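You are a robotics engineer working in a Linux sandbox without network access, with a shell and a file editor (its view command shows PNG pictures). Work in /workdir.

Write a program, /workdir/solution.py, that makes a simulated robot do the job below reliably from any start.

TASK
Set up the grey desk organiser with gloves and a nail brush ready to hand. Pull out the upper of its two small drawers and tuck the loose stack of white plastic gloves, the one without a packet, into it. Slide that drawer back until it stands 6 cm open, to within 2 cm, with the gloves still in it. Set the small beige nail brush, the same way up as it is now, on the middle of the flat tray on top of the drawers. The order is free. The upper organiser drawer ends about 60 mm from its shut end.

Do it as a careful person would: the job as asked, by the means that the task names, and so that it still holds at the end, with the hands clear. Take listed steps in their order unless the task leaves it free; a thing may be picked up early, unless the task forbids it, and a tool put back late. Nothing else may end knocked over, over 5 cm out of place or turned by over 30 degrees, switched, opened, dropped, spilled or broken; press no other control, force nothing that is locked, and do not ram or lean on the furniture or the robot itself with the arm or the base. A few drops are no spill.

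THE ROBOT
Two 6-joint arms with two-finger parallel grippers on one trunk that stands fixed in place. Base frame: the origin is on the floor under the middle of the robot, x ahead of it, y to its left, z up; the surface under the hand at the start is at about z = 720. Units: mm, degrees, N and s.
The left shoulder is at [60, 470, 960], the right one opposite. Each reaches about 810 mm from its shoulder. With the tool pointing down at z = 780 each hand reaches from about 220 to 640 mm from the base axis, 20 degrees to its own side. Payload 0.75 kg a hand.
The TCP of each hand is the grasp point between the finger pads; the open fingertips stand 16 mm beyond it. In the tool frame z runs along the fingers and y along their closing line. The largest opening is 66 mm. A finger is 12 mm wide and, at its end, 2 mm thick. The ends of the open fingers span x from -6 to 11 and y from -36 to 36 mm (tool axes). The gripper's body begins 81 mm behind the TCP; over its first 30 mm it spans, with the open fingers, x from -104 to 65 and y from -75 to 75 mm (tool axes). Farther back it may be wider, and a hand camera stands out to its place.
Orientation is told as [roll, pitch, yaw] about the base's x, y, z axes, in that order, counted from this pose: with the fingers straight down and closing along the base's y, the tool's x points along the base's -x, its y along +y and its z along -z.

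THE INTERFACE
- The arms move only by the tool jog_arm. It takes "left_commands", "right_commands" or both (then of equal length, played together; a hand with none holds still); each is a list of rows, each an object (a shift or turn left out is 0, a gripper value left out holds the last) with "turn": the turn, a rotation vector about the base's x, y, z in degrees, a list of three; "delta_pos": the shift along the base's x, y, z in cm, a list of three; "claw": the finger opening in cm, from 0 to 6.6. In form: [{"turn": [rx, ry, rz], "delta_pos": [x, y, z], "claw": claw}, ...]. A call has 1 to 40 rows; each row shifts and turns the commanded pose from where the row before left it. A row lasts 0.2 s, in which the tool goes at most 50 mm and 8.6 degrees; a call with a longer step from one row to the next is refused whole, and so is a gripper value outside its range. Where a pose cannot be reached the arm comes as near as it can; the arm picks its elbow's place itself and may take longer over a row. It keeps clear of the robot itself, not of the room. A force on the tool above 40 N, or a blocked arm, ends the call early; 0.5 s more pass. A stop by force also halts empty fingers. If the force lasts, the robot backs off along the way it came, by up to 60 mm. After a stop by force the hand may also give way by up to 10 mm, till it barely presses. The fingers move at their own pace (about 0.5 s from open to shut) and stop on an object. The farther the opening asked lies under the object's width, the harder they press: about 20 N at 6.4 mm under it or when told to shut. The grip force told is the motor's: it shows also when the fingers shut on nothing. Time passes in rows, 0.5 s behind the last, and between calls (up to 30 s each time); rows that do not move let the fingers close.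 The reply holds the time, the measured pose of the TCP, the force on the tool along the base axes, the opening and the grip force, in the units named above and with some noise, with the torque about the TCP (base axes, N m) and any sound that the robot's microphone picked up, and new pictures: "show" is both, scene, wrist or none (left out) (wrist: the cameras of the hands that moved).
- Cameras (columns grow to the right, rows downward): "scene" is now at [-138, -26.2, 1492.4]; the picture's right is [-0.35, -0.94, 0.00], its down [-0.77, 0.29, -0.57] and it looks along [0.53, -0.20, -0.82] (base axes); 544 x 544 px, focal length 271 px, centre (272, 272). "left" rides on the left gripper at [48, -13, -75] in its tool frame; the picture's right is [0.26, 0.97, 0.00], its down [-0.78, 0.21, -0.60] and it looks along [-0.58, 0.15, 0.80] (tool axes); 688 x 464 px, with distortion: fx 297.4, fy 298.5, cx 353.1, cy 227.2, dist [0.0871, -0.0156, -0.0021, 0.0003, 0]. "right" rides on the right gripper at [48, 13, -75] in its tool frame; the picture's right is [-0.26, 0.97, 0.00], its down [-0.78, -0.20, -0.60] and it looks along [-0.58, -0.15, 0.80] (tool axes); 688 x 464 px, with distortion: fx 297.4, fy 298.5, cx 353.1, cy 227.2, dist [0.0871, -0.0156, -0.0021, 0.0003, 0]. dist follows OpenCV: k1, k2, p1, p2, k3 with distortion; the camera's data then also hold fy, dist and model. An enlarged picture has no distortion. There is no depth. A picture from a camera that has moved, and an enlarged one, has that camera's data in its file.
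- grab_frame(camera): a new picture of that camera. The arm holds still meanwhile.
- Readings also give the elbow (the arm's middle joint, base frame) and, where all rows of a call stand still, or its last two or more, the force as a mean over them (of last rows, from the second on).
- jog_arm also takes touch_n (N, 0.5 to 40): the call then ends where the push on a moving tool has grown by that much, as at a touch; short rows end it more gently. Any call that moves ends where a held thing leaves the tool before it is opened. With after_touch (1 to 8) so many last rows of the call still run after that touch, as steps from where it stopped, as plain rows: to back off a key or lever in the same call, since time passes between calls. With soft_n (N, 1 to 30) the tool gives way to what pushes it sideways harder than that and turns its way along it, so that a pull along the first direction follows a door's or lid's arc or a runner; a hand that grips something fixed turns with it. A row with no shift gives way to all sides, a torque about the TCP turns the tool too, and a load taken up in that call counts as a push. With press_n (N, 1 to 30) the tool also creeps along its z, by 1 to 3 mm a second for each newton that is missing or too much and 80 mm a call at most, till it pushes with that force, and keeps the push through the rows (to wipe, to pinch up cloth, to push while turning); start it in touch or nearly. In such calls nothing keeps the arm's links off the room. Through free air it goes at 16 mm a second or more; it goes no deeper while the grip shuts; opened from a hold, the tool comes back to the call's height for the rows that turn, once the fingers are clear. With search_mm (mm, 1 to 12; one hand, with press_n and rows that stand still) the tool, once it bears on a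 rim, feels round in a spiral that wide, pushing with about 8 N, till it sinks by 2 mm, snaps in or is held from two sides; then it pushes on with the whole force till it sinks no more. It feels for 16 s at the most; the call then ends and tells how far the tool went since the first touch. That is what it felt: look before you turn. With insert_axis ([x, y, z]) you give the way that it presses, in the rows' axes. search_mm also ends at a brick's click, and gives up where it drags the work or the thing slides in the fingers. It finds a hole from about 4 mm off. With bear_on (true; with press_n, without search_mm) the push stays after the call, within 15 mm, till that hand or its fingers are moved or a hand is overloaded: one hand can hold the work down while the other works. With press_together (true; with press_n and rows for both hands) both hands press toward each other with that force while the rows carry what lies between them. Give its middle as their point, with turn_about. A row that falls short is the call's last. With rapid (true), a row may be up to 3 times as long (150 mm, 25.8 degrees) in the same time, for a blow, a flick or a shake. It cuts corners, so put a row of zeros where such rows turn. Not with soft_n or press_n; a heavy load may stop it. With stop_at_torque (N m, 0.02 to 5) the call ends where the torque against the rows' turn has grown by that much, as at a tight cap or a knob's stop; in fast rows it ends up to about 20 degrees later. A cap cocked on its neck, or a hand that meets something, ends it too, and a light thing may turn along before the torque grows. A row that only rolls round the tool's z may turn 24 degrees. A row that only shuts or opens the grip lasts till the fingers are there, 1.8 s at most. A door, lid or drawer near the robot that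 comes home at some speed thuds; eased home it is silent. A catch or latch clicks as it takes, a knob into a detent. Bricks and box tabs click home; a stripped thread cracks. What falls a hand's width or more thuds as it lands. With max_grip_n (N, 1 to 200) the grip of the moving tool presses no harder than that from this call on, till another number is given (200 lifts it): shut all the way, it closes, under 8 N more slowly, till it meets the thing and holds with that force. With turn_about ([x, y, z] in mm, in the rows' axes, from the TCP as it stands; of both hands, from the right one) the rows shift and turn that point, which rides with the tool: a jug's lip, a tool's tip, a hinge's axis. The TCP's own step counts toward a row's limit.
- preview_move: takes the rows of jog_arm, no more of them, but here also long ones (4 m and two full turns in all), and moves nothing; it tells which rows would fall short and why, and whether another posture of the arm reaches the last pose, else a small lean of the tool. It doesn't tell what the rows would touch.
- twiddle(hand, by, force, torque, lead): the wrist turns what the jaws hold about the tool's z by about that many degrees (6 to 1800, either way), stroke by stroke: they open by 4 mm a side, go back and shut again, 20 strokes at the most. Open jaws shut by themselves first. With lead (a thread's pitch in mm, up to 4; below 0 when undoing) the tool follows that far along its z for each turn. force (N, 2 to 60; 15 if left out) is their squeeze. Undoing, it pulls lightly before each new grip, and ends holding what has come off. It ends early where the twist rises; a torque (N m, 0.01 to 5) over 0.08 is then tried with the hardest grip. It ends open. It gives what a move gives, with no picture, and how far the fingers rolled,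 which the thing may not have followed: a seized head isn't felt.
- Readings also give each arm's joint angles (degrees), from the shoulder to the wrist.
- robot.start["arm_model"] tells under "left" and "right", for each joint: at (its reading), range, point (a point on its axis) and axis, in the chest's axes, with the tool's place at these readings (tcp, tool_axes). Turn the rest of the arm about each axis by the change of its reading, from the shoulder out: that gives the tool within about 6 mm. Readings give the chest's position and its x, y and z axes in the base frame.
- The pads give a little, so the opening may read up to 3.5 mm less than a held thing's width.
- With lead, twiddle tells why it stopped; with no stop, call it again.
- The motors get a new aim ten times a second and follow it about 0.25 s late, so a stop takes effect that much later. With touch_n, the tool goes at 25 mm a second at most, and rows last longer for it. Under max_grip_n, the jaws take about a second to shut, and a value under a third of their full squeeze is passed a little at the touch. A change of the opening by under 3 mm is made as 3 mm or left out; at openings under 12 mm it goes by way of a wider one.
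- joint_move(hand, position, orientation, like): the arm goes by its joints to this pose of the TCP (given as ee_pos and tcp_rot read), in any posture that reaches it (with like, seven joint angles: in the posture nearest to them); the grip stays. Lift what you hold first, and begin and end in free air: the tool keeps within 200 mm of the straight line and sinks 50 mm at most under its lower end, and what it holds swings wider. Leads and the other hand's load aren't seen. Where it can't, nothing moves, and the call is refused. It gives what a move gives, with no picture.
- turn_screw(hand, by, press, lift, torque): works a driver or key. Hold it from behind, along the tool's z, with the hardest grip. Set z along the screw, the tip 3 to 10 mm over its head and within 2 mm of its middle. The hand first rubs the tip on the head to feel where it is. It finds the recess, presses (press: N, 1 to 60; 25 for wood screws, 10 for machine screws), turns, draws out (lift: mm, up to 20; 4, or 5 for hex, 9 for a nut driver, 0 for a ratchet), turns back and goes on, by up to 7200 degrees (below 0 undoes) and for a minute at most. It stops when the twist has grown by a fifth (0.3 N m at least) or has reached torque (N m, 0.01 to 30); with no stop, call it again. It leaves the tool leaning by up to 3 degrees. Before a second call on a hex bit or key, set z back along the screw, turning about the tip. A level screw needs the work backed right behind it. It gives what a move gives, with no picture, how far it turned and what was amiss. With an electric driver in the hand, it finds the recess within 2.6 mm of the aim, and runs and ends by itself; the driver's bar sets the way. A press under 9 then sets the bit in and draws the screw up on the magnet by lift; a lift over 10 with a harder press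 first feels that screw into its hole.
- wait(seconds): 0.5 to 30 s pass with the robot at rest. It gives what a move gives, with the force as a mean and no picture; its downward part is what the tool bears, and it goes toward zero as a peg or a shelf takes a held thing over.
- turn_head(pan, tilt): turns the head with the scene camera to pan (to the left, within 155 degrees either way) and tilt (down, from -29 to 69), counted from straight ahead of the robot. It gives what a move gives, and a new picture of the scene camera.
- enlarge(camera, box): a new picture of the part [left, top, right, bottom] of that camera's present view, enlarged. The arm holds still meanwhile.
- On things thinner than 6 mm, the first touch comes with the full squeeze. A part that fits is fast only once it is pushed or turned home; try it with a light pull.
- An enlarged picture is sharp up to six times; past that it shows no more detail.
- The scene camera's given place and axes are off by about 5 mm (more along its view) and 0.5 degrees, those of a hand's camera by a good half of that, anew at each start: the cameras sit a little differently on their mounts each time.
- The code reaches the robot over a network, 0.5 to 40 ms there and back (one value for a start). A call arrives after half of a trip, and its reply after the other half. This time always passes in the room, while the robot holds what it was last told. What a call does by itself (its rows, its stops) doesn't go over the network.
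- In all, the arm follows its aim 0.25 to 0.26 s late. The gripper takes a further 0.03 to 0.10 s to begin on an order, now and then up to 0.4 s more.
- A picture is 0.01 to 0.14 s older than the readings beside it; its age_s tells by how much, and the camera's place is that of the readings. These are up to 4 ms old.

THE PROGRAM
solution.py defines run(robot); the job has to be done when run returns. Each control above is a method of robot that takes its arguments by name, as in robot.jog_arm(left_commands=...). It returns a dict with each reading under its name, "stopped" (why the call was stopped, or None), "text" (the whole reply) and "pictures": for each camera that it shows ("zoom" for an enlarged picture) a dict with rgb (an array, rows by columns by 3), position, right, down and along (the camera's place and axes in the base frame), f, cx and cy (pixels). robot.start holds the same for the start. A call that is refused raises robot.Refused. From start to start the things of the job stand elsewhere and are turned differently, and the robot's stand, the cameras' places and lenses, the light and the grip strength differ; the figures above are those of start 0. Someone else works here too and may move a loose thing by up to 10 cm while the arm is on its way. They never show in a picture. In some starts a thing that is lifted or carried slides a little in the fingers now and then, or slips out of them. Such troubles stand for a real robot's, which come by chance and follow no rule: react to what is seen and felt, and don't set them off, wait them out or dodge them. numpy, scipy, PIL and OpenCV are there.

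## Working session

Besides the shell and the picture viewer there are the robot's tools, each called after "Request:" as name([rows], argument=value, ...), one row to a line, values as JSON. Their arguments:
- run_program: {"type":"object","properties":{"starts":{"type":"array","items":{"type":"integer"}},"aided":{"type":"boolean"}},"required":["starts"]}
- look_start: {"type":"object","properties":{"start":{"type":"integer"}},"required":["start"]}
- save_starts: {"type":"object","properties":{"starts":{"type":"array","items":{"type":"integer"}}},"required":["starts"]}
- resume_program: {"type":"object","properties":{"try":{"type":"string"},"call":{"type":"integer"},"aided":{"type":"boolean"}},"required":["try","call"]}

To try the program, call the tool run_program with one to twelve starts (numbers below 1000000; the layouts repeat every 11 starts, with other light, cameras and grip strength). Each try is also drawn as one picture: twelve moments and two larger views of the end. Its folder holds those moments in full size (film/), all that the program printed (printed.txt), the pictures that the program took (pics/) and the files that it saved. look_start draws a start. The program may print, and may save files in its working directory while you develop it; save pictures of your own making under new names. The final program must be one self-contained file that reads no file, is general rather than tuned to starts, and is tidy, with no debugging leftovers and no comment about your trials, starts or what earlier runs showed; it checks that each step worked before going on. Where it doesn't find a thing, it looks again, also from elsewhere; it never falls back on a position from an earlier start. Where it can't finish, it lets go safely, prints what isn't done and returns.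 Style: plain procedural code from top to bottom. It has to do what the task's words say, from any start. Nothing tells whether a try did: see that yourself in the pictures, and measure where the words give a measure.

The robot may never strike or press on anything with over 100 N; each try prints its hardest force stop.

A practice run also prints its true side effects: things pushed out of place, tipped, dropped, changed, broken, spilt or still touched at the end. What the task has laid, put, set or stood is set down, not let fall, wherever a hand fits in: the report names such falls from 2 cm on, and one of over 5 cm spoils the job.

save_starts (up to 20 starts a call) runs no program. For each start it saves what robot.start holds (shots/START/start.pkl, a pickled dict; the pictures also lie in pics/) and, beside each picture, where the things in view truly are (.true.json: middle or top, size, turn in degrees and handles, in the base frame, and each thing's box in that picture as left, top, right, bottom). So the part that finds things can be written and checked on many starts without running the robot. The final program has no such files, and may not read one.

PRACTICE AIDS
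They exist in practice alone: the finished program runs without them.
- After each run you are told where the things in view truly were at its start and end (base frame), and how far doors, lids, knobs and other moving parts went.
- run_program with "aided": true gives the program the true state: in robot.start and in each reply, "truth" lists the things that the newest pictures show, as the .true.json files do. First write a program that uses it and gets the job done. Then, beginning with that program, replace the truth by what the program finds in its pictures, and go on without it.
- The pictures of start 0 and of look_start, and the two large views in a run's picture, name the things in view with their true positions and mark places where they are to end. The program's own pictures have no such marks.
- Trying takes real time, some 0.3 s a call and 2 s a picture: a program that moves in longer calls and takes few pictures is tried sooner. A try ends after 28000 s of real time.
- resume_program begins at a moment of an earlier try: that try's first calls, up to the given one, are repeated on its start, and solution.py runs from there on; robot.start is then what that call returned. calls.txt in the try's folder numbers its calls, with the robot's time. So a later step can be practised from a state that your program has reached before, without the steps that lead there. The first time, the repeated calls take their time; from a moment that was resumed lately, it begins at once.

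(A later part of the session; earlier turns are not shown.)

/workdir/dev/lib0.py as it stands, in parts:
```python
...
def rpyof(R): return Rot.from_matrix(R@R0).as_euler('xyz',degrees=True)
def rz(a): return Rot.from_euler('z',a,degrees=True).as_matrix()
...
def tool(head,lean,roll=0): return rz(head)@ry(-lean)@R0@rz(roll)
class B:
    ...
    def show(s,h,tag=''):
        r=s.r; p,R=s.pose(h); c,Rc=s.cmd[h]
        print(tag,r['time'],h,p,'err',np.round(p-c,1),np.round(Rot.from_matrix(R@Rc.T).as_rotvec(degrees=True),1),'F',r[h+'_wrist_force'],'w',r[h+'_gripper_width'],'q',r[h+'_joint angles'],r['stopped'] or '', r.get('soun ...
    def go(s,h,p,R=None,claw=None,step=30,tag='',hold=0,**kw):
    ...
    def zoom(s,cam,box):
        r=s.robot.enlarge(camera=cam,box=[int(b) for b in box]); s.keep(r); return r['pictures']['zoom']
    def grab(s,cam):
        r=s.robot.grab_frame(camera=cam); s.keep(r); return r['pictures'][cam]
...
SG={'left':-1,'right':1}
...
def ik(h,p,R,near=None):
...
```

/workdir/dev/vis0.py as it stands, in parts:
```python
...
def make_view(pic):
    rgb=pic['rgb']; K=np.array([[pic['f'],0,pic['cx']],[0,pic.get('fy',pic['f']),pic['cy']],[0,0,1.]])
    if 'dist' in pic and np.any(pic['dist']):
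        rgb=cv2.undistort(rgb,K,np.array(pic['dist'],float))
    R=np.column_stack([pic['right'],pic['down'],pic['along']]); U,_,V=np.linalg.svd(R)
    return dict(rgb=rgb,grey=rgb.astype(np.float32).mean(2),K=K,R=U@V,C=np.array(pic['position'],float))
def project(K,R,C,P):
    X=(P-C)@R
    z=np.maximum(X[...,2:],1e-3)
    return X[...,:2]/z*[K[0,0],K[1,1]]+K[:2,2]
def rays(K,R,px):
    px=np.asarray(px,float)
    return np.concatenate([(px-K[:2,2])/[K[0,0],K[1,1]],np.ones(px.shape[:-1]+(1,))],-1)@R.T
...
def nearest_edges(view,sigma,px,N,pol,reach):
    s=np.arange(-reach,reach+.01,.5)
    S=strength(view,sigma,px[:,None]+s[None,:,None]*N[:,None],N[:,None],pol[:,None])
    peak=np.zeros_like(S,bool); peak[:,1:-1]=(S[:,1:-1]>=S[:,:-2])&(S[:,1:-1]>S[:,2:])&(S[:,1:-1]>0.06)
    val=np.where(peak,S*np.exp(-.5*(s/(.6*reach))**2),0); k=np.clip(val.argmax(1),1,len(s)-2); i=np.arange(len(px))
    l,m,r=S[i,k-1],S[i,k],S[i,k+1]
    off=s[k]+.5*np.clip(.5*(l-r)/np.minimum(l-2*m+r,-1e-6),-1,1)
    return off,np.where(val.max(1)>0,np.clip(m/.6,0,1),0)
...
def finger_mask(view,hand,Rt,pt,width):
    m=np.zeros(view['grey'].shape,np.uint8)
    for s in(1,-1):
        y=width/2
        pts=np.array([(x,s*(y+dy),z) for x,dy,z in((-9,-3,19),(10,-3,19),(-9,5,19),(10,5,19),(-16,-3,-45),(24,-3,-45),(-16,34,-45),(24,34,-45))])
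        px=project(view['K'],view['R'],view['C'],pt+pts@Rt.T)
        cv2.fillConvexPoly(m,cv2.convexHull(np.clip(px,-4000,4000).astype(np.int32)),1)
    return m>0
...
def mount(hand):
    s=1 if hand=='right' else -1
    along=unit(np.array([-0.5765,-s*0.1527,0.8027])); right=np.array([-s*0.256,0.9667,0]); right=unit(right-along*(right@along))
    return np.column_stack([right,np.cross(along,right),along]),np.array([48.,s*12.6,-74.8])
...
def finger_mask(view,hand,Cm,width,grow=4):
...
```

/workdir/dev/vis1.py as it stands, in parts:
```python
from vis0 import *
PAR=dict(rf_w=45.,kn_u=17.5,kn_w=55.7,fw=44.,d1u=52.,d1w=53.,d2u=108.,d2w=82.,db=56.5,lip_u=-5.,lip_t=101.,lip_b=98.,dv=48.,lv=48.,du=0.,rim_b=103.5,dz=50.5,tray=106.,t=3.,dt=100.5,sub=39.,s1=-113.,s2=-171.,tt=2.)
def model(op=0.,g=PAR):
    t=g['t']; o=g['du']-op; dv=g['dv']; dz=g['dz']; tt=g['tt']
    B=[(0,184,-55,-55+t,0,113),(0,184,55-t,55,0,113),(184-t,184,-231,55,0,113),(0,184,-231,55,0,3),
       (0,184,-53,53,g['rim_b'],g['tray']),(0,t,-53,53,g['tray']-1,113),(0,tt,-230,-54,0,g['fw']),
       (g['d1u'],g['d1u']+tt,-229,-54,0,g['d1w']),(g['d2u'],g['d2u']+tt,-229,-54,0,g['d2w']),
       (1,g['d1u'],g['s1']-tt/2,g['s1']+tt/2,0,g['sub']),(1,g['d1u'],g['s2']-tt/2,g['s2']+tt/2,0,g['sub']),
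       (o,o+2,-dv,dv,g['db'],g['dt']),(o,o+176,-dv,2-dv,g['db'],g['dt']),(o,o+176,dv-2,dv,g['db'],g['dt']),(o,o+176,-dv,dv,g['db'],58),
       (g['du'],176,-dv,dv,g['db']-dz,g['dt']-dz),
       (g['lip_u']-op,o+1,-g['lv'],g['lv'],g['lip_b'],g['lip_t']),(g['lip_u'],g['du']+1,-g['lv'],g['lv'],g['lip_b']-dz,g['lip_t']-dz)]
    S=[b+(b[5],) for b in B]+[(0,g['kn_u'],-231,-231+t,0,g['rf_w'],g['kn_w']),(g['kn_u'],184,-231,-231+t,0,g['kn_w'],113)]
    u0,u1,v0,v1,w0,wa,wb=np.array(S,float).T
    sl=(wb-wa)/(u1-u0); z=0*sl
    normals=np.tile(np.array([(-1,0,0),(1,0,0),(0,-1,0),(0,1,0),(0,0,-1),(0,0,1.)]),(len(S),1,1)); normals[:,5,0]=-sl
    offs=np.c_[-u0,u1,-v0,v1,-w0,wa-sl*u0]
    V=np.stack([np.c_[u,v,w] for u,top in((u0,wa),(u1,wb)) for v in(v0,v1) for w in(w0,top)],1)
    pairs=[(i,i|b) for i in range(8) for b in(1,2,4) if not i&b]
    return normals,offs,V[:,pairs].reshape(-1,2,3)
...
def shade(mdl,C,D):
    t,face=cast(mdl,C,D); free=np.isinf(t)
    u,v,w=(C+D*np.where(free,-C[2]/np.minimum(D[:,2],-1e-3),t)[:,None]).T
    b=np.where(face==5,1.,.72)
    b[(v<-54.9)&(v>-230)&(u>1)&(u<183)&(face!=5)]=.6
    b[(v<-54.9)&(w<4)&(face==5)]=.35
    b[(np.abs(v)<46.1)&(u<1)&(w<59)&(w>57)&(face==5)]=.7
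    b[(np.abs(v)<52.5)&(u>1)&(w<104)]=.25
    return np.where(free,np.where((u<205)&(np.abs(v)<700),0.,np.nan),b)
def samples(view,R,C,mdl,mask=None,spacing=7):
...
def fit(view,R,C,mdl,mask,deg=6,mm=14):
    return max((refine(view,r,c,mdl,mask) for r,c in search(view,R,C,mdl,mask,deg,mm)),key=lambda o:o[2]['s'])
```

View /tmp/m.png

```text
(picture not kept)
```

```bash
cd /workdir; ls . dev runs; cat > solution.py <<'E'
import sys; sys.path.insert(0,'/workdir/dev')
from lib0 import *
import io,contextlib
def run(robot):
  with open('out.txt','w') as f, contextlib.redirect_stdout(f):
    b=B(robot); shots=[]
    def jm(h,p,R):
        q=ik(h,p,R)
        sols=[s for s in (q,q+[0,0,0,180 if q[3]<0 else -180,-2*q[4],180 if q[5]<0 else -180]) if abs(s[3])<165 and -100<s[4]<120 and abs(s[5])<170]
        q=min(sols,key=lambda s:abs(s[3]))
        b.r=robot.joint_move(hand=h,position=list(map(float,p)),orientation=list(rpyof(R)),like=list(np.insert(q,2,0)))
        b.cmd[h]=(np.array(p,float),R); b.show(h,'jm')
    def shoot(h,boxes):
        shots.append((h,b.r,b.grab(h),[b.zoom(h,x) for x in boxes]))
    b.go('left',[330,470,1050])
    h='right'
    Q=[[170,40,470,240],[170,190,470,390]]
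    jm(h,[380,-200,900],tool(20,75,90)); shoot(h,Q)
    b.go(h,[410,-180,830],tool(30,85,90)); shoot(h,Q)
    b.go(h,[400,-160,815],tool(10,70,90)); shoot(h,Q)
    b.go(h,[380,-200,930])
    Q=[[120,100,420,300],[300,100,600,300]]
    jm(h,[400,-163,900],tool(0,10)); shoot(h,Q)
    b.go(h,[470,-200,880],tool(10,0)); shoot(h,Q)
    b.go(h,[400,-163,900],tool(0,10))
    b.go(h,[400,-163,830],tool(0,20)); shoot(h,Q)
    b.go(h,[380,-200,930])
    jm(h,[330,-470,1050],tool(0,0))
    h='left'
    jm(h,[380,60,920],tool(-70,30))
    b.go(h,[440,-30,840],tool(-90,50)); shoot(h,[[260,50,560,280]])
    b.go(h,[425,-60,850],tool(-65,50)); shoot(h,[[230,50,530,280]])
    pickle.dump(shots,open('shots.pkl','wb'))
E
```

```text
.:
dev
pics
runs
shots
solution.py
start0

dev:
__pycache__
fit1.py
lib0.py
mont.py
vis0.py
vis1.py

runs:
002_start1
003_start6
004_start0
005_start0
006_start0
007_start6
008_start0
008_start11
```

Request:
run_program(starts=[0])

```text
start 0: the program ran to its end; ended at 27 s after 36 calls; force stops 0; side effects: none; picture: runs/009_start0/film.png
truly, at the start (base frame, mm): upper organiser drawer middle [545.0, -163.0, 789.0], slid to 0.0 (shut 0.0, open 145.0); loose stack of plastic gloves middle [279.0, -293.0, 723.0], its own corners [[222.0, -226.0, 722.0], [219.0, -359.0, 723.0], [359.0, -349.0, 723.0], [339.0, -218.0, 722.0]], 100% lying open; upper drawer top [546.0, -163.0, 778.0], turned -90.0 degrees; nail brush middle [415.0, 83.0, 737.0], turned 172.0 degrees; top tray of the organiser top [550.0, -163.0, 826.0], turned -90.0 degrees; desk organiser middle [550.0, -251.0, 776.0], turned -90.0 degrees; lower organiser drawer middle [545.0, -163.0, 739.0], slid to 0.0 (shut 0.0, open 145.0); glue stick middle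 [650.0, -572.0, 768.0], turned -70.0 degrees; pen middle [538.0, -615.0, 725.0], turned -84.0 degrees
truly, at the end (base frame, mm): upper organiser drawer middle [545.0, -163.0, 789.0], slid to 0.0 (shut 0.0, open 145.0); loose stack of plastic gloves middle [279.0, -293.0, 723.0], its own corners [[222.0, -226.0, 722.0], [219.0, -359.0, 723.0], [359.0, -349.0, 723.0], [339.0, -218.0, 722.0]], 100% lying open; nail brush middle [415.0, 83.0, 737.0], turned 172.0 degrees; top tray of the organiser top [550.0, -163.0, 826.0], turned -90.0 degrees; lower organiser drawer middle [545.0, -163.0, 739.0], slid to 0.0 (shut 0.0, open 145.0); desk organiser middle [550.0, -251.0, 776.0], turned -90.0 degrees; pen middle [538.0, -615.0, 725.0], turned -84.0 degrees; pen middle [568.0, -610.0, 725.0], turned -94.0 degrees; glue stick middle [650.0, -572.0, 768.0], turned -70.0 degrees; marker pen middle [603.0, -620.0, 729.0], turned -87.0 degrees
truly, parts that move: upper organiser drawer slides from 0 (shut) to 145 (open) mm: 0 at the start, 0 to 0 on the way, 0 at the end; lower organiser drawer slides from 0 (shut) to 145 (open) mm: 0 at the start, 0 to 0 on the way, 0 at the end
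```

```bash
cd /workdir; cat > dev/fit2.py <<'E'
import sys,time; sys.path.insert(0,'/workdir/dev')
from lib0 import *; from vis1 import *
import vis1
from scipy.optimize import least_squares
np.set_printoptions(suppress=True,linewidth=200)
O=np.array([458,-163,720.]); D=[]
offs={'left':(-1.6,-1.7,2.4),'right':(3.85,.4,.35)}
for h,r,pic,zs in pickle.load(open('runs/009_start0/shots.pkl','rb')):
    Cm=mount(h)[1]+offs[h]; vs=[make_view(p) for p in [pic]+zs]; ms=[finger_mask(v,h,Cm,66) for v in vs]
    R,C,i=fit(vs[0],vs[0]['R'],vs[0]['C']-O,model(),ms[0]); D.append([h,vs,ms,R,C,Cm])
g=dict(PAR); names=list(g); g0=np.array([g[n] for n in names])
for it in range(6):
    mdl=model(0,g); obs=[]
    for k,(h,vs,ms,R,C,Cm) in enumerate(D):
        for j,(v,m) in enumerate(zip(vs,ms)):
            P,N,c,idx,t=samples(v,R,C,mdl,m,10)
            if len(P)<5: continue
            px=project(v['K'],R,C,P); off,w=nearest_edges(v,1.3,px,N,c,(7 if it<3 else 4) if j else 3)
            w=w*(.2+np.abs(c))*(1 if j else np.abs(c)>.65)
            obs.append((k,v,N,idx,t,(px*N).sum(1)+off,w,P,c))
    def res(x):
        E=model(0,{**g,**dict(zip(names,x))})[2]; out=[]
        for k,v,N,idx,t,tgt,w,_,_ in obs:
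            y=x[len(names)+6*k:][:6]; P=E[idx,0]+t[:,None]*(E[idx,1]-E[idx,0])
            out.append(((project(v['K'],Rot.from_rotvec(y[3:],degrees=True).as_matrix()@D[k][3],D[k][4]+y[:3],P)*N).sum(1)-tgt)*np.sqrt(w))
        return np.concatenate(out+[(x[:len(names)]-g0)*.5])
    x=least_squares(res,np.r_[[g[n] for n in names],np.zeros(6*len(D))],loss='cauchy',f_scale=1.5,max_nfev=8).x
    for k,d in enumerate(D):
        y=x[len(names)+6*k:][:6]; d[3]=Rot.from_rotvec(y[3:],degrees=True).as_matrix()@d[3]; d[4]=d[4]+y[:3]
    g.update(zip(names,x))
print({k:round(float(g[k]),1) for k in names})
def wire(v,R,C):
    im=(255*(v['rgb'][...,::-1]/255.)**.7).astype(np.uint8).copy()
    P,N,c,idx,t=samples(v,R,C,model(0,g),None,12)
    for p in project(v['K'],R,C,P): cv2.circle(im,tuple(int(a) for a in np.round(p*8)),7,(0,0,255),-1,cv2.LINE_AA,3)
    return cv2.resize(im,(688,459))
for h,vs,ms,R,C,Cm in D:
    v=vs[0]; Rm,C0=mount(h); Rr=v['R']@Rm.T; pr=v['C']-Rr@C0; Rt=R@Rm.T; pt=C+O-Rt@Cm
    print(h,Rot.from_matrix(Rt@Rr.T).as_rotvec(degrees=True).round(1),(pt-pr).round(1))
ims=[wire(D[k][1][j],*D[k][3:5]) for k,j in((1,1),(2,2),(4,2),(6,1))]
cv2.imwrite('/tmp/m.png',np.vstack([np.hstack(ims[:2]),np.hstack(ims[2:])]))
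pickle.dump(D,open('/tmp/D.pkl','wb'))
E
python3 dev/fit2.py
```

```text
{'rf_w': 45.0, 'kn_u': 16.5, 'kn_w': 53.7, 'fw': 43.5, 'd1u': 50.8, 'd1w': 54.8, 'd2u': 107.0, 'd2w': 83.7, 'db': 55.5, 'lip_u': -6.1, 'lip_t': 101.7, 'lip_b': 100.5, 'dv': 49.0, 'lv': 48.0, 'du': 0.2, 'rim_b': 104.1, 'dz': 51.2, 'tray': 106.0, 't': 2.6, 'dt': 99.9, 'sub': 40.9, 's1': -114.3, 's2': -172.9, 'tt': 3.3}
right [-1.   2.1  3.4] [ 1.7 11.7 -6.6]
right [-1.4  2.3  2.6] [ 1.7 12.5 -9. ]
right [-0.4  2.5  3.1] [ 1.6 13.8 -7.8]
right [-3.2  0.7  1.4] [ 5.  -6.2  0.3]
right [-2.6  2.5  1.5] [ 5.5 -6.   0.6]
right [-3.2  0.3  1.3] [ 6.3 -4.8  0.3]
left [ 2.6 -4.7 -1.3] [-10.3  -5.   -7.9]
left [ 1.8 -5.2 -1.6] [-11.3  -8.1   0.5]
```

View /tmp/m.png

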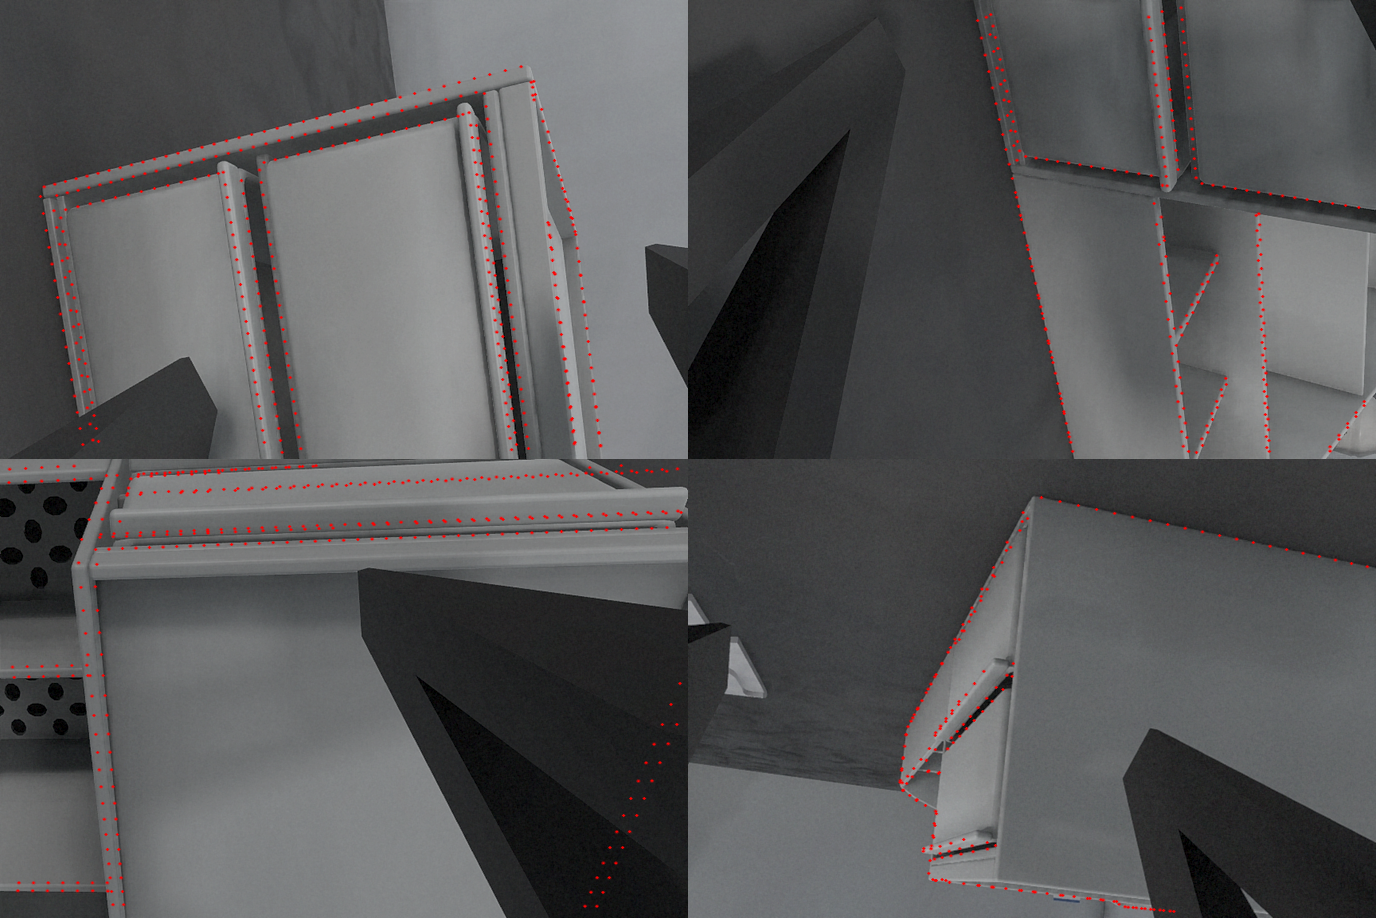

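```bash
cd /workdir; cat > /tmp/a.py <<'E'
import pickle,cv2,numpy as np
D=pickle.load(open('/tmp/D.pkl','rb'))
def im(k,j):
    a=D[k][1][j]['rgb'][...,::-1].astype(float); lo,hi=np.percentile(a,[3,99.5]); a=np.clip((a-lo)/(hi-lo),0,1)**.9*255
    print(k,j,a.shape); return a.astype(np.uint8)
M=np.zeros((1060,1376,3),np.uint8)
for (k,j),(x,y) in zip(((0,1),(2,1),(5,2),(7,1)),((0,0),(688,0),(0,530),(688,530))):
    a=im(k,j); M[y:y+a.shape[0],x:x+a.shape[1]]=a
cv2.imwrite('/tmp/m.png',M)
E
python3 /tmp/a.py
```

```text
0 1 (459, 688, 3)
2 1 (459, 688, 3)
5 2 (459, 688, 3)
7 1 (459, 688, 3)
```

View /tmp/m.png

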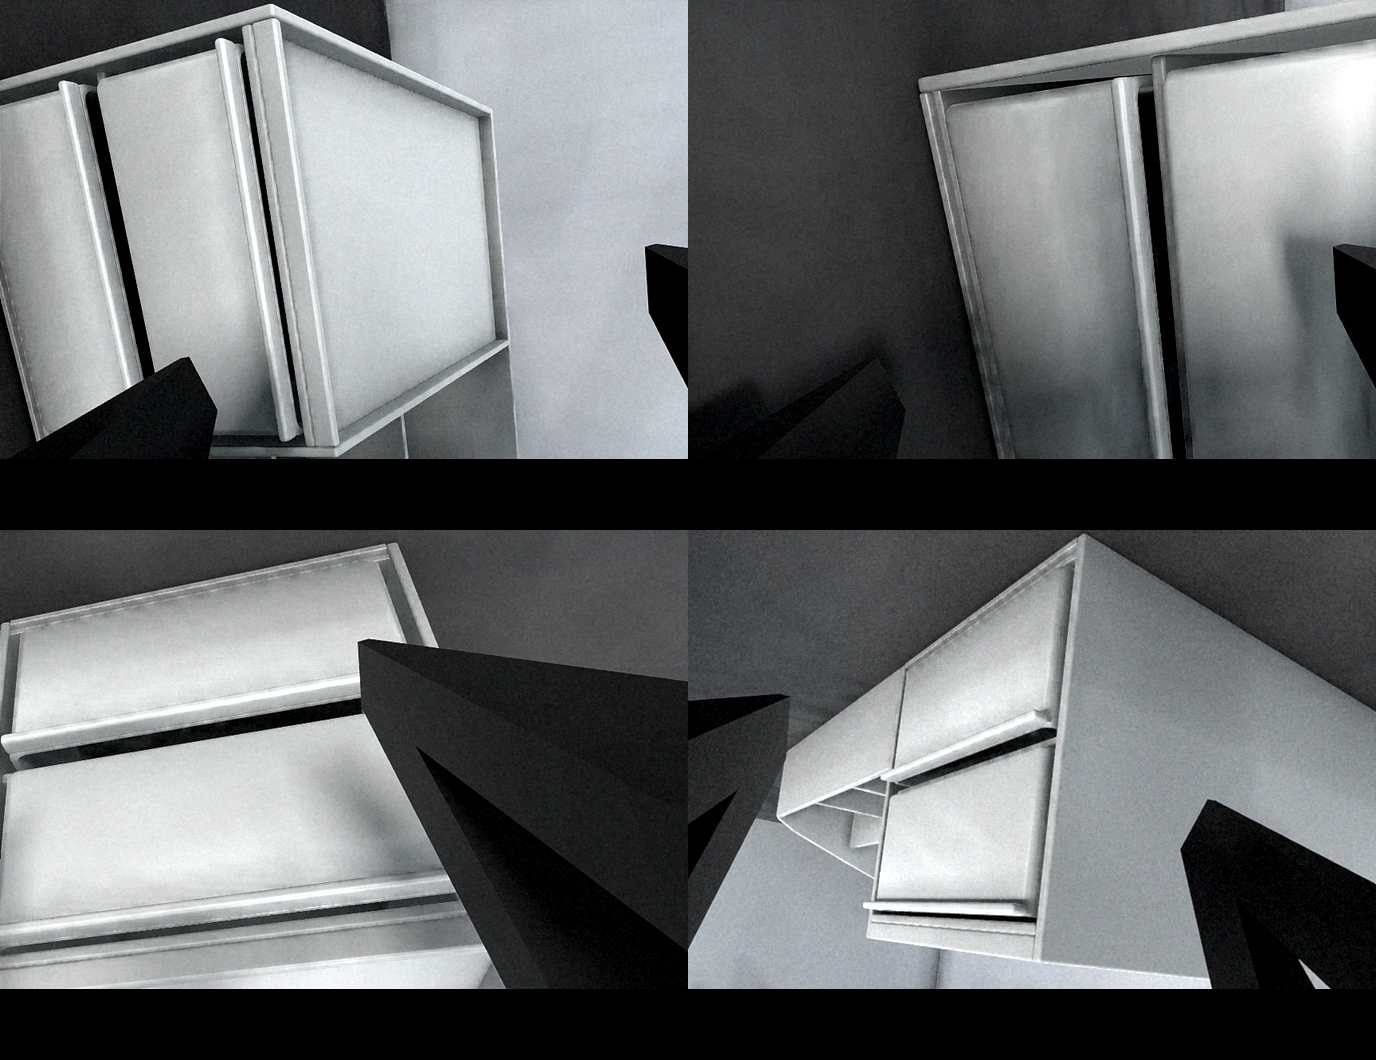

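```bash
cd /workdir; cat > /tmp/a.py <<'E'
import sys; sys.path.insert(0,'/workdir/dev')
from lib0 import *; from vis1 import *
from scipy.optimize import least_squares
np.set_printoptions(suppress=True)
D=pickle.load(open('/tmp/D.pkl','rb'))
known={0:[((0,55,113),(272,3)),((184,55,113),(494,110)),((184,-55,113),(509,345)),((0,-55,113),(338,456))],
 7:[((0,55,0),(396,4)),((0,55,113),(356,431)),((0,-55,113),(179,408)),((0,-55,0),(217,138)),((0,-231,45),(89,287))]}
poses={}
for k,pts in known.items():
    K=D[k][1][1]['K']; R,C=D[k][3:5]; P=np.array([p for p,_ in pts],float); I=np.array([i for _,i in pts],float)
    f=lambda x:(project(K,Rot.from_rotvec(x[3:],degrees=True).as_matrix()@R,C+x[:3],P)-I).ravel()
    x=least_squares(f,np.zeros(6)).x; print(k,x.round(1),f(x).round(1)); poses[k]=(K,Rot.from_rotvec(x[3:],degrees=True).as_matrix()@R,C+x[:3])
def tri(obs):
    f=lambda X:np.concatenate([project(*poses[k],X)-p for k,p in obs]); X=least_squares(f,[0,0,100.]).x; return X.round(1),f(X).round(1)
print('lipL',tri([(0,(220,39)),(7,(324,377))]));print('lipR',tri([(0,(285,441)),(7,(175,376))]));print('lowL',tri([(0,(63,82)),(7,(350,184))]))
print('drawer bot L',tri([(0,(98,83)),(7,(357,218))]))
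def bp(k,p,ax,val):
    K,R,C=poses[k]; d=rays(K,R,p); return (C+d*(val-C[ax])/d[ax]).round(1)
print('root',bp(7,(336,378),1,48),'lip top/bot',bp(7,(325,383),1,48),bp(7,(325,372),1,48),'rim b',bp(7,(346,392),0,0),'rim seam',bp(7,(346,404),0,0))
print('A: lip bot',bp(0,(248,240),0,-5),'lip top back',bp(0,(272,240),2,101),'slit top',bp(0,(279,240),0,0),'drawer bottom',bp(0,(128,240),0,0),'low slit',bp(0,(116,240),2,50.3))
E
python3 /tmp/a.py
```

```text
0 [ 0.1 -0.1 -0.8 -0.1 -0.   0.1] [ 0.7 -0.1 -1.3  0.2  1.4 -0.5 -0.8  0.3]
7 [-1.2  0.3 -0.8 -0.1 -0.3 -0. ] [ 1.2  0.4 -1.3  0.2  1.8 -0.7 -1.4 -1.4 -0.3  1.7]
lipL (array([ -6. ,  48.5, 100.8]), array([-1.5,  0.7,  0.8,  1.6]))
lipR (array([ -6.4, -48.9, 101.4]), array([-0.5,  0.2,  0.4,  0.7]))
lowL (array([-4.7, 48.8, 49.4]), array([-0.2,  0.1,  0.1,  0.2]))
drawer bot L (array([-0.6, 47.8, 57.2]), array([-0.,  0.,  0.,  0.]))
root [ -2.2  48.  100.1] lip top/bot [ -5.5  48.  101.8] [-5.8 48.  99.1] rim b [  0.   50.  103.4] rim seam [  0.   50.5 106.5]
A: lip bot [-5.   3.3 99.2] lip top back [  3.    2.9 101. ] slit top [  0.    2.5 105. ] drawer bottom [ 0.   7.7 56. ] low slit [ 1.4  8.2 50.3]
```

```bash
cd /workdir; python3 - <<'E'
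s=open('dev/vis1.py').read()
s=s.replace(s[s.index('PAR=dict('):s.index('def model')],"PAR=dict(rf_w=45.,kn_u=17.,kn_w=54.5,fw=43.5,d1u=51.,d1w=54.5,d2u=107.3,d2w=83.3,db=56.,lip_u=-5.8,lip_t=101.6,lip_b=99.,dv=48.5,lv=48.5,du=0.,rim_b=104.,dz=51.,tray=106.,t=3.,dt=100.8,sub=41.,s1=-113.8,s2=-172.4,tt=3.)\n")
s=s.replace("(g['du'],176,-dv,dv,g['db']-dz,g['dt']-dz),","(g['du'],176,-dv,dv,g['db']-dz,g['dt']-dz),(1,184,-53,53,53.5,56.2),(1,184,-53,53,2,5.2),")
s=s.replace("(u>1)&(w<104)]=.25","(u>2.2)&(w<104.1)]=.25")
open('dev/vis1.py','w').write(s)
E
cat >> dev/lib0.py <<'E'
def org_truth(r):
    T={t['name']:t for t in r['truth']}
    u=T['upper organiser drawer']; ax=-np.array(u['axis']); a=np.degrees(np.arctan2(ax[1],ax[0])); A=rz(a)
    c=np.array(T['top tray of the organiser']['top'])
    return np.r_[(c-A@[92,0,0])[:2],720.],A
def postures(h,p,R):
    q=ik(h,p,R)
    if q is None: return []
    q2=q+[0,0,0,180 if q[3]<0 else -180,-2*q[4],180 if q[5]<0 else -180]
    return [s for s in(q,q2) if abs(s[3])<165 and -98<s[4]<118 and abs(s[5])<168 and 50<s[2]<165 and -60<s[1]<62]
E
cat > solution.py <<'E'
import sys; sys.path.insert(0,'/workdir/dev')
from lib0 import *
from vis1 import mount,unit
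import io,contextlib
def run(robot):
  with open('out.txt','w') as f, contextlib.redirect_stdout(f):
    b=B(robot); shots=[]; O,A=org_truth(robot.start); rng=np.random.default_rng(int(abs(O[1])))
    def jm(h,p,R,q):
        try: b.r=robot.joint_move(hand=h,position=list(map(float,p)),orientation=list(rpyof(R)),like=list(np.insert(q,2,0)))
        except robot.Refused as e: print('refused',e); return False
        b.cmd[h]=(np.array(p,float),R); b.show(h,'jm'); return True
    def park(h): p=[300,-SG[h]*470,1060]; jm(h,p,tool(0,0),ik(h,p,tool(0,0)))
    park('left'); park('right')
    for h in('left','right'):
        Rm,Cm=mount(h); n=0
        for k in range(20000):
            p=O+A@[rng.uniform(-200,30),rng.uniform(-330,200),rng.uniform(185,280)]
            R=tool(rng.uniform(-180,180),rng.uniform(0,85),rng.uniform(-180,180))
            C=p+R@Cm; X=(O+A@[50,-60,60]-C)@(R@Rm)
            if X[2]<190 or X[2]>330 or abs(X[0]/X[2])>.25 or not -.45<X[1]/X[2]<-.05 or p[0]<270: continue
            Q=postures(h,p,R)
            if not Q: continue
            if jm(h,p,R,Q[rng.integers(len(Q))]):
                shots.append((h,b.r,b.grab(h))); n+=1
                if n==14: break
        park(h)
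    pickle.dump((O,A,shots),open('shots.pkl','wb'))
E
```

```text
(no output)
```

Request:
run_program(starts=[3,9,10,14], aided=true)

```text
start 3: the program ran to its end; ended at 89 s after 60 calls; force stops 0; side effects: none; picture: runs/010_start3/film.png
truly, at the start (base frame, mm): upper organiser drawer middle [545.0, -15.0, 789.0], slid to 0.0 (shut 0.0, open 145.0); loose stack of plastic gloves middle [279.0, -393.0, 723.0], its own corners [[222.0, -326.0, 722.0], [220.0, -459.0, 723.0], [359.0, -449.0, 723.0], [339.0, -318.0, 722.0]], 100% lying open; nail brush middle [245.0, 206.0, 737.0], turned -19.0 degrees; top tray of the organiser top [550.0, -15.0, 826.0], turned -90.0 degrees; lower organiser drawer middle [545.0, -15.0, 739.0], slid to 0.0 (shut 0.0, open 145.0); packet of large gloves middle [461.0, 292.0, 723.0], its own corners [[347.0, 200.0, 721.0], [463.0, 205.0, 720.0], [463.0, 380.0, 720.0], [349.0, 384.0, 726.0]], 75% lying open; desk organiser middle [550.0, -103.0, 776.0], turned -90.0 degrees
truly, at the end (base frame, mm): upper organiser drawer middle [545.0, -15.0, 789.0], slid to 0.0 (shut 0.0, open 145.0); loose stack of plastic gloves middle [279.0, -393.0, 723.0], its own corners [[222.0, -326.0, 722.0], [220.0, -459.0, 723.0], [359.0, -449.0, 723.0], [339.0, -318.0, 722.0]], 100% lying open; nail brush middle [245.0, 206.0, 737.0], turned -19.0 degrees; top tray of the organiser top [550.0, -15.0, 826.0], turned -90.0 degrees; packet of large gloves middle [461.0, 292.0, 723.0], its own corners [[347.0, 200.0, 721.0], [463.0, 205.0, 720.0], [463.0, 380.0, 720.0], [349.0, 384.0, 726.0]], 75% lying open
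truly, parts that move: upper organiser drawer slides from 0 (shut) to 145 (open) mm: 0 at the start, 0 to 0 on the way, 0 at the end; lower organiser drawer slides from 0 (shut) to 145 (open) mm: 0 at the start, 0 to 0 on the way, 0 at the end

start 9: the program ran to its end; ended at 83 s after 60 calls; force stops 0; side effects: none; picture: runs/010_start9/film.png
truly, at the start (base frame, mm): upper organiser drawer middle [545.0, 44.0, 789.0], slid to 0.0 (shut 0.0, open 145.0); loose stack of plastic gloves middle [279.0, -293.0, 723.0], its own corners [[222.0, -226.0, 722.0], [219.0, -359.0, 723.0], [359.0, -349.0, 723.0], [339.0, -218.0, 722.0]], 100% lying open; nail brush middle [269.0, 247.0, 737.0], turned 175.0 degrees; top tray of the organiser top [550.0, 44.0, 826.0], turned -90.0 degrees; desk organiser middle [550.0, -44.0, 776.0], turned -90.0 degrees; lower organiser drawer middle [545.0, 44.0, 739.0], slid to 0.0 (shut 0.0, open 145.0); packet of large gloves middle [461.0, 392.0, 723.0], its own corners [[348.0, 299.0, 721.0], [463.0, 305.0, 720.0], [463.0, 480.0, 720.0], [349.0, 484.0, 726.0]], 75% lying open
truly, at the end (base frame, mm): upper organiser drawer middle [545.0, 44.0, 789.0], slid to 0.0 (shut 0.0, open 145.0); loose stack of plastic gloves middle [279.0, -293.0, 723.0], its own corners [[222.0, -226.0, 722.0], [219.0, -359.0, 723.0], [359.0, -349.0, 723.0], [339.0, -218.0, 722.0]], 100% lying open; upper drawer top [546.0, 44.0, 778.0], turned -90.0 degrees; nail brush middle [269.0, 247.0, 737.0], turned 175.0 degrees; top tray of the organiser top [550.0, 44.0, 826.0], turned -90.0 degrees; packet of large gloves middle [461.0, 392.0, 723.0], its own corners [[348.0, 299.0, 721.0], [463.0, 305.0, 720.0], [463.0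, 480.0, 720.0], [349.0, 484.0, 726.0]], 75% lying open; pen middle [538.0, -615.0, 725.0], turned -84.0 degrees; pen middle [568.0, -610.0, 725.0], turned -94.0 degrees
truly, parts that move: upper organiser drawer slides from 0 (shut) to 145 (open) mm: 0 at the start, 0 to 0 on the way, 0 at the end; lower organiser drawer slides from 0 (shut) to 145 (open) mm: 0 at the start, 0 to 0 on the way, 0 at the end

start 10: the program ran to its end; ended at 105 s after 61 calls; force stops 0; side effects: none; picture: runs/010_start10/film.png
truly, at the start (base frame, mm): upper organiser drawer middle [545.0, -17.0, 789.0], slid to 0.0 (shut 0.0, open 145.0); loose stack of plastic gloves middle [279.0, -343.0, 723.0], its own corners [[222.0, -276.0, 722.0], [219.0, -409.0, 723.0], [359.0, -399.0, 723.0], [339.0, -268.0, 722.0]], 100% lying open; nail brush middle [240.0, 20.0, 737.0], turned 154.0 degrees; top tray of the organiser top [550.0, -17.0, 826.0], turned -90.0 degrees; lower organiser drawer middle [545.0, -17.0, 739.0], slid to 0.0 (shut 0.0, open 145.0); packet of large gloves middle [461.0, 342.0, 723.0], its own corners [[348.0, 249.0, 721.0], [463.0, 255.0, 720.0], [463.0, 430.0, 720.0], [349.0, 434.0, 726.0]], 75% lying open; desk organiser middle [550.0, -105.0, 776.0], turned -90.0 degrees
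truly, at the end (base frame, mm): upper organiser drawer middle [545.0, -17.0, 789.0], slid to 0.0 (shut 0.0, open 145.0); loose stack of plastic gloves middle [279.0, -343.0, 723.0], its own corners [[222.0, -276.0, 722.0], [219.0, -409.0, 723.0], [359.0, -399.0, 723.0], [339.0, -268.0, 722.0]], 100% lying open; nail brush middle [240.0, 20.0, 737.0], turned 154.0 degrees; top tray of the organiser top [550.0, -17.0, 826.0], turned -90.0 degrees; packet of large gloves middle [461.0, 342.0, 723.0], its own corners [[348.0, 249.0, 721.0], [463.0, 255.0, 720.0], [463.0, 430.0, 720.0], [349.0, 434.0, 726.0]], 75% lying open; pen middle [538.0, -665.0, 725.0], turned -84.0 degrees
truly, parts that move: upper organiser drawer slides from 0 (shut) to 145 (open) mm: 0 at the start, 0 to 0 on the way, 0 at the end; lower organiser drawer slides from 0 (shut) to 145 (open) mm: 0 at the start, 0 to 0 on the way, 0 at the end

start 14: the program ran to its end; ended at 88 s after 60 calls; force stops 0; side effects: none; picture: runs/010_start14/film.png
truly, at the start (base frame, mm): upper organiser drawer middle [545.0, -15.0, 789.0], slid to 0.0 (shut 0.0, open 145.0); loose stack of plastic gloves middle [279.0, -393.0, 723.0], its own corners [[222.0, -326.0, 722.0], [219.0, -459.0, 723.0], [359.0, -449.0, 723.0], [339.0, -318.0, 722.0]], 100% lying open; nail brush middle [245.0, 206.0, 737.0], turned -19.0 degrees; top tray of the organiser top [550.0, -15.0, 826.0], turned -90.0 degrees; desk organiser middle [550.0, -103.0, 776.0], turned -90.0 degrees; lower organiser drawer middle [545.0, -15.0, 739.0], slid to 0.0 (shut 0.0, open 145.0)
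truly, at the end (base frame, mm): upper organiser drawer middle [545.0, -15.0, 789.0], slid to 0.0 (shut 0.0, open 145.0); loose stack of plastic gloves middle [279.0, -393.0, 723.0], its own corners [[222.0, -326.0, 722.0], [219.0, -459.0, 723.0], [359.0, -449.0, 723.0], [339.0, -318.0, 722.0]], 100% lying open; nail brush middle [245.0, 206.0, 737.0], turned -19.0 degrees; top tray of the organiser top [550.0, -15.0, 826.0], turned -90.0 degrees; packet of large gloves middle [461.0, 292.0, 723.0], its own corners [[348.0, 199.0, 721.0], [463.0, 205.0, 720.0], [463.0, 380.0, 720.0], [349.0, 384.0, 726.0]], 75% lying open
truly, parts that move: upper organiser drawer slides from 0 (shut) to 145 (open) mm: 0 at the start, 0 to 0 on the way, 0 at the end; lower organiser drawer slides from 0 (shut) to 145 (open) mm: 0 at the start, 0 to 0 on the way, 0 at the end
```

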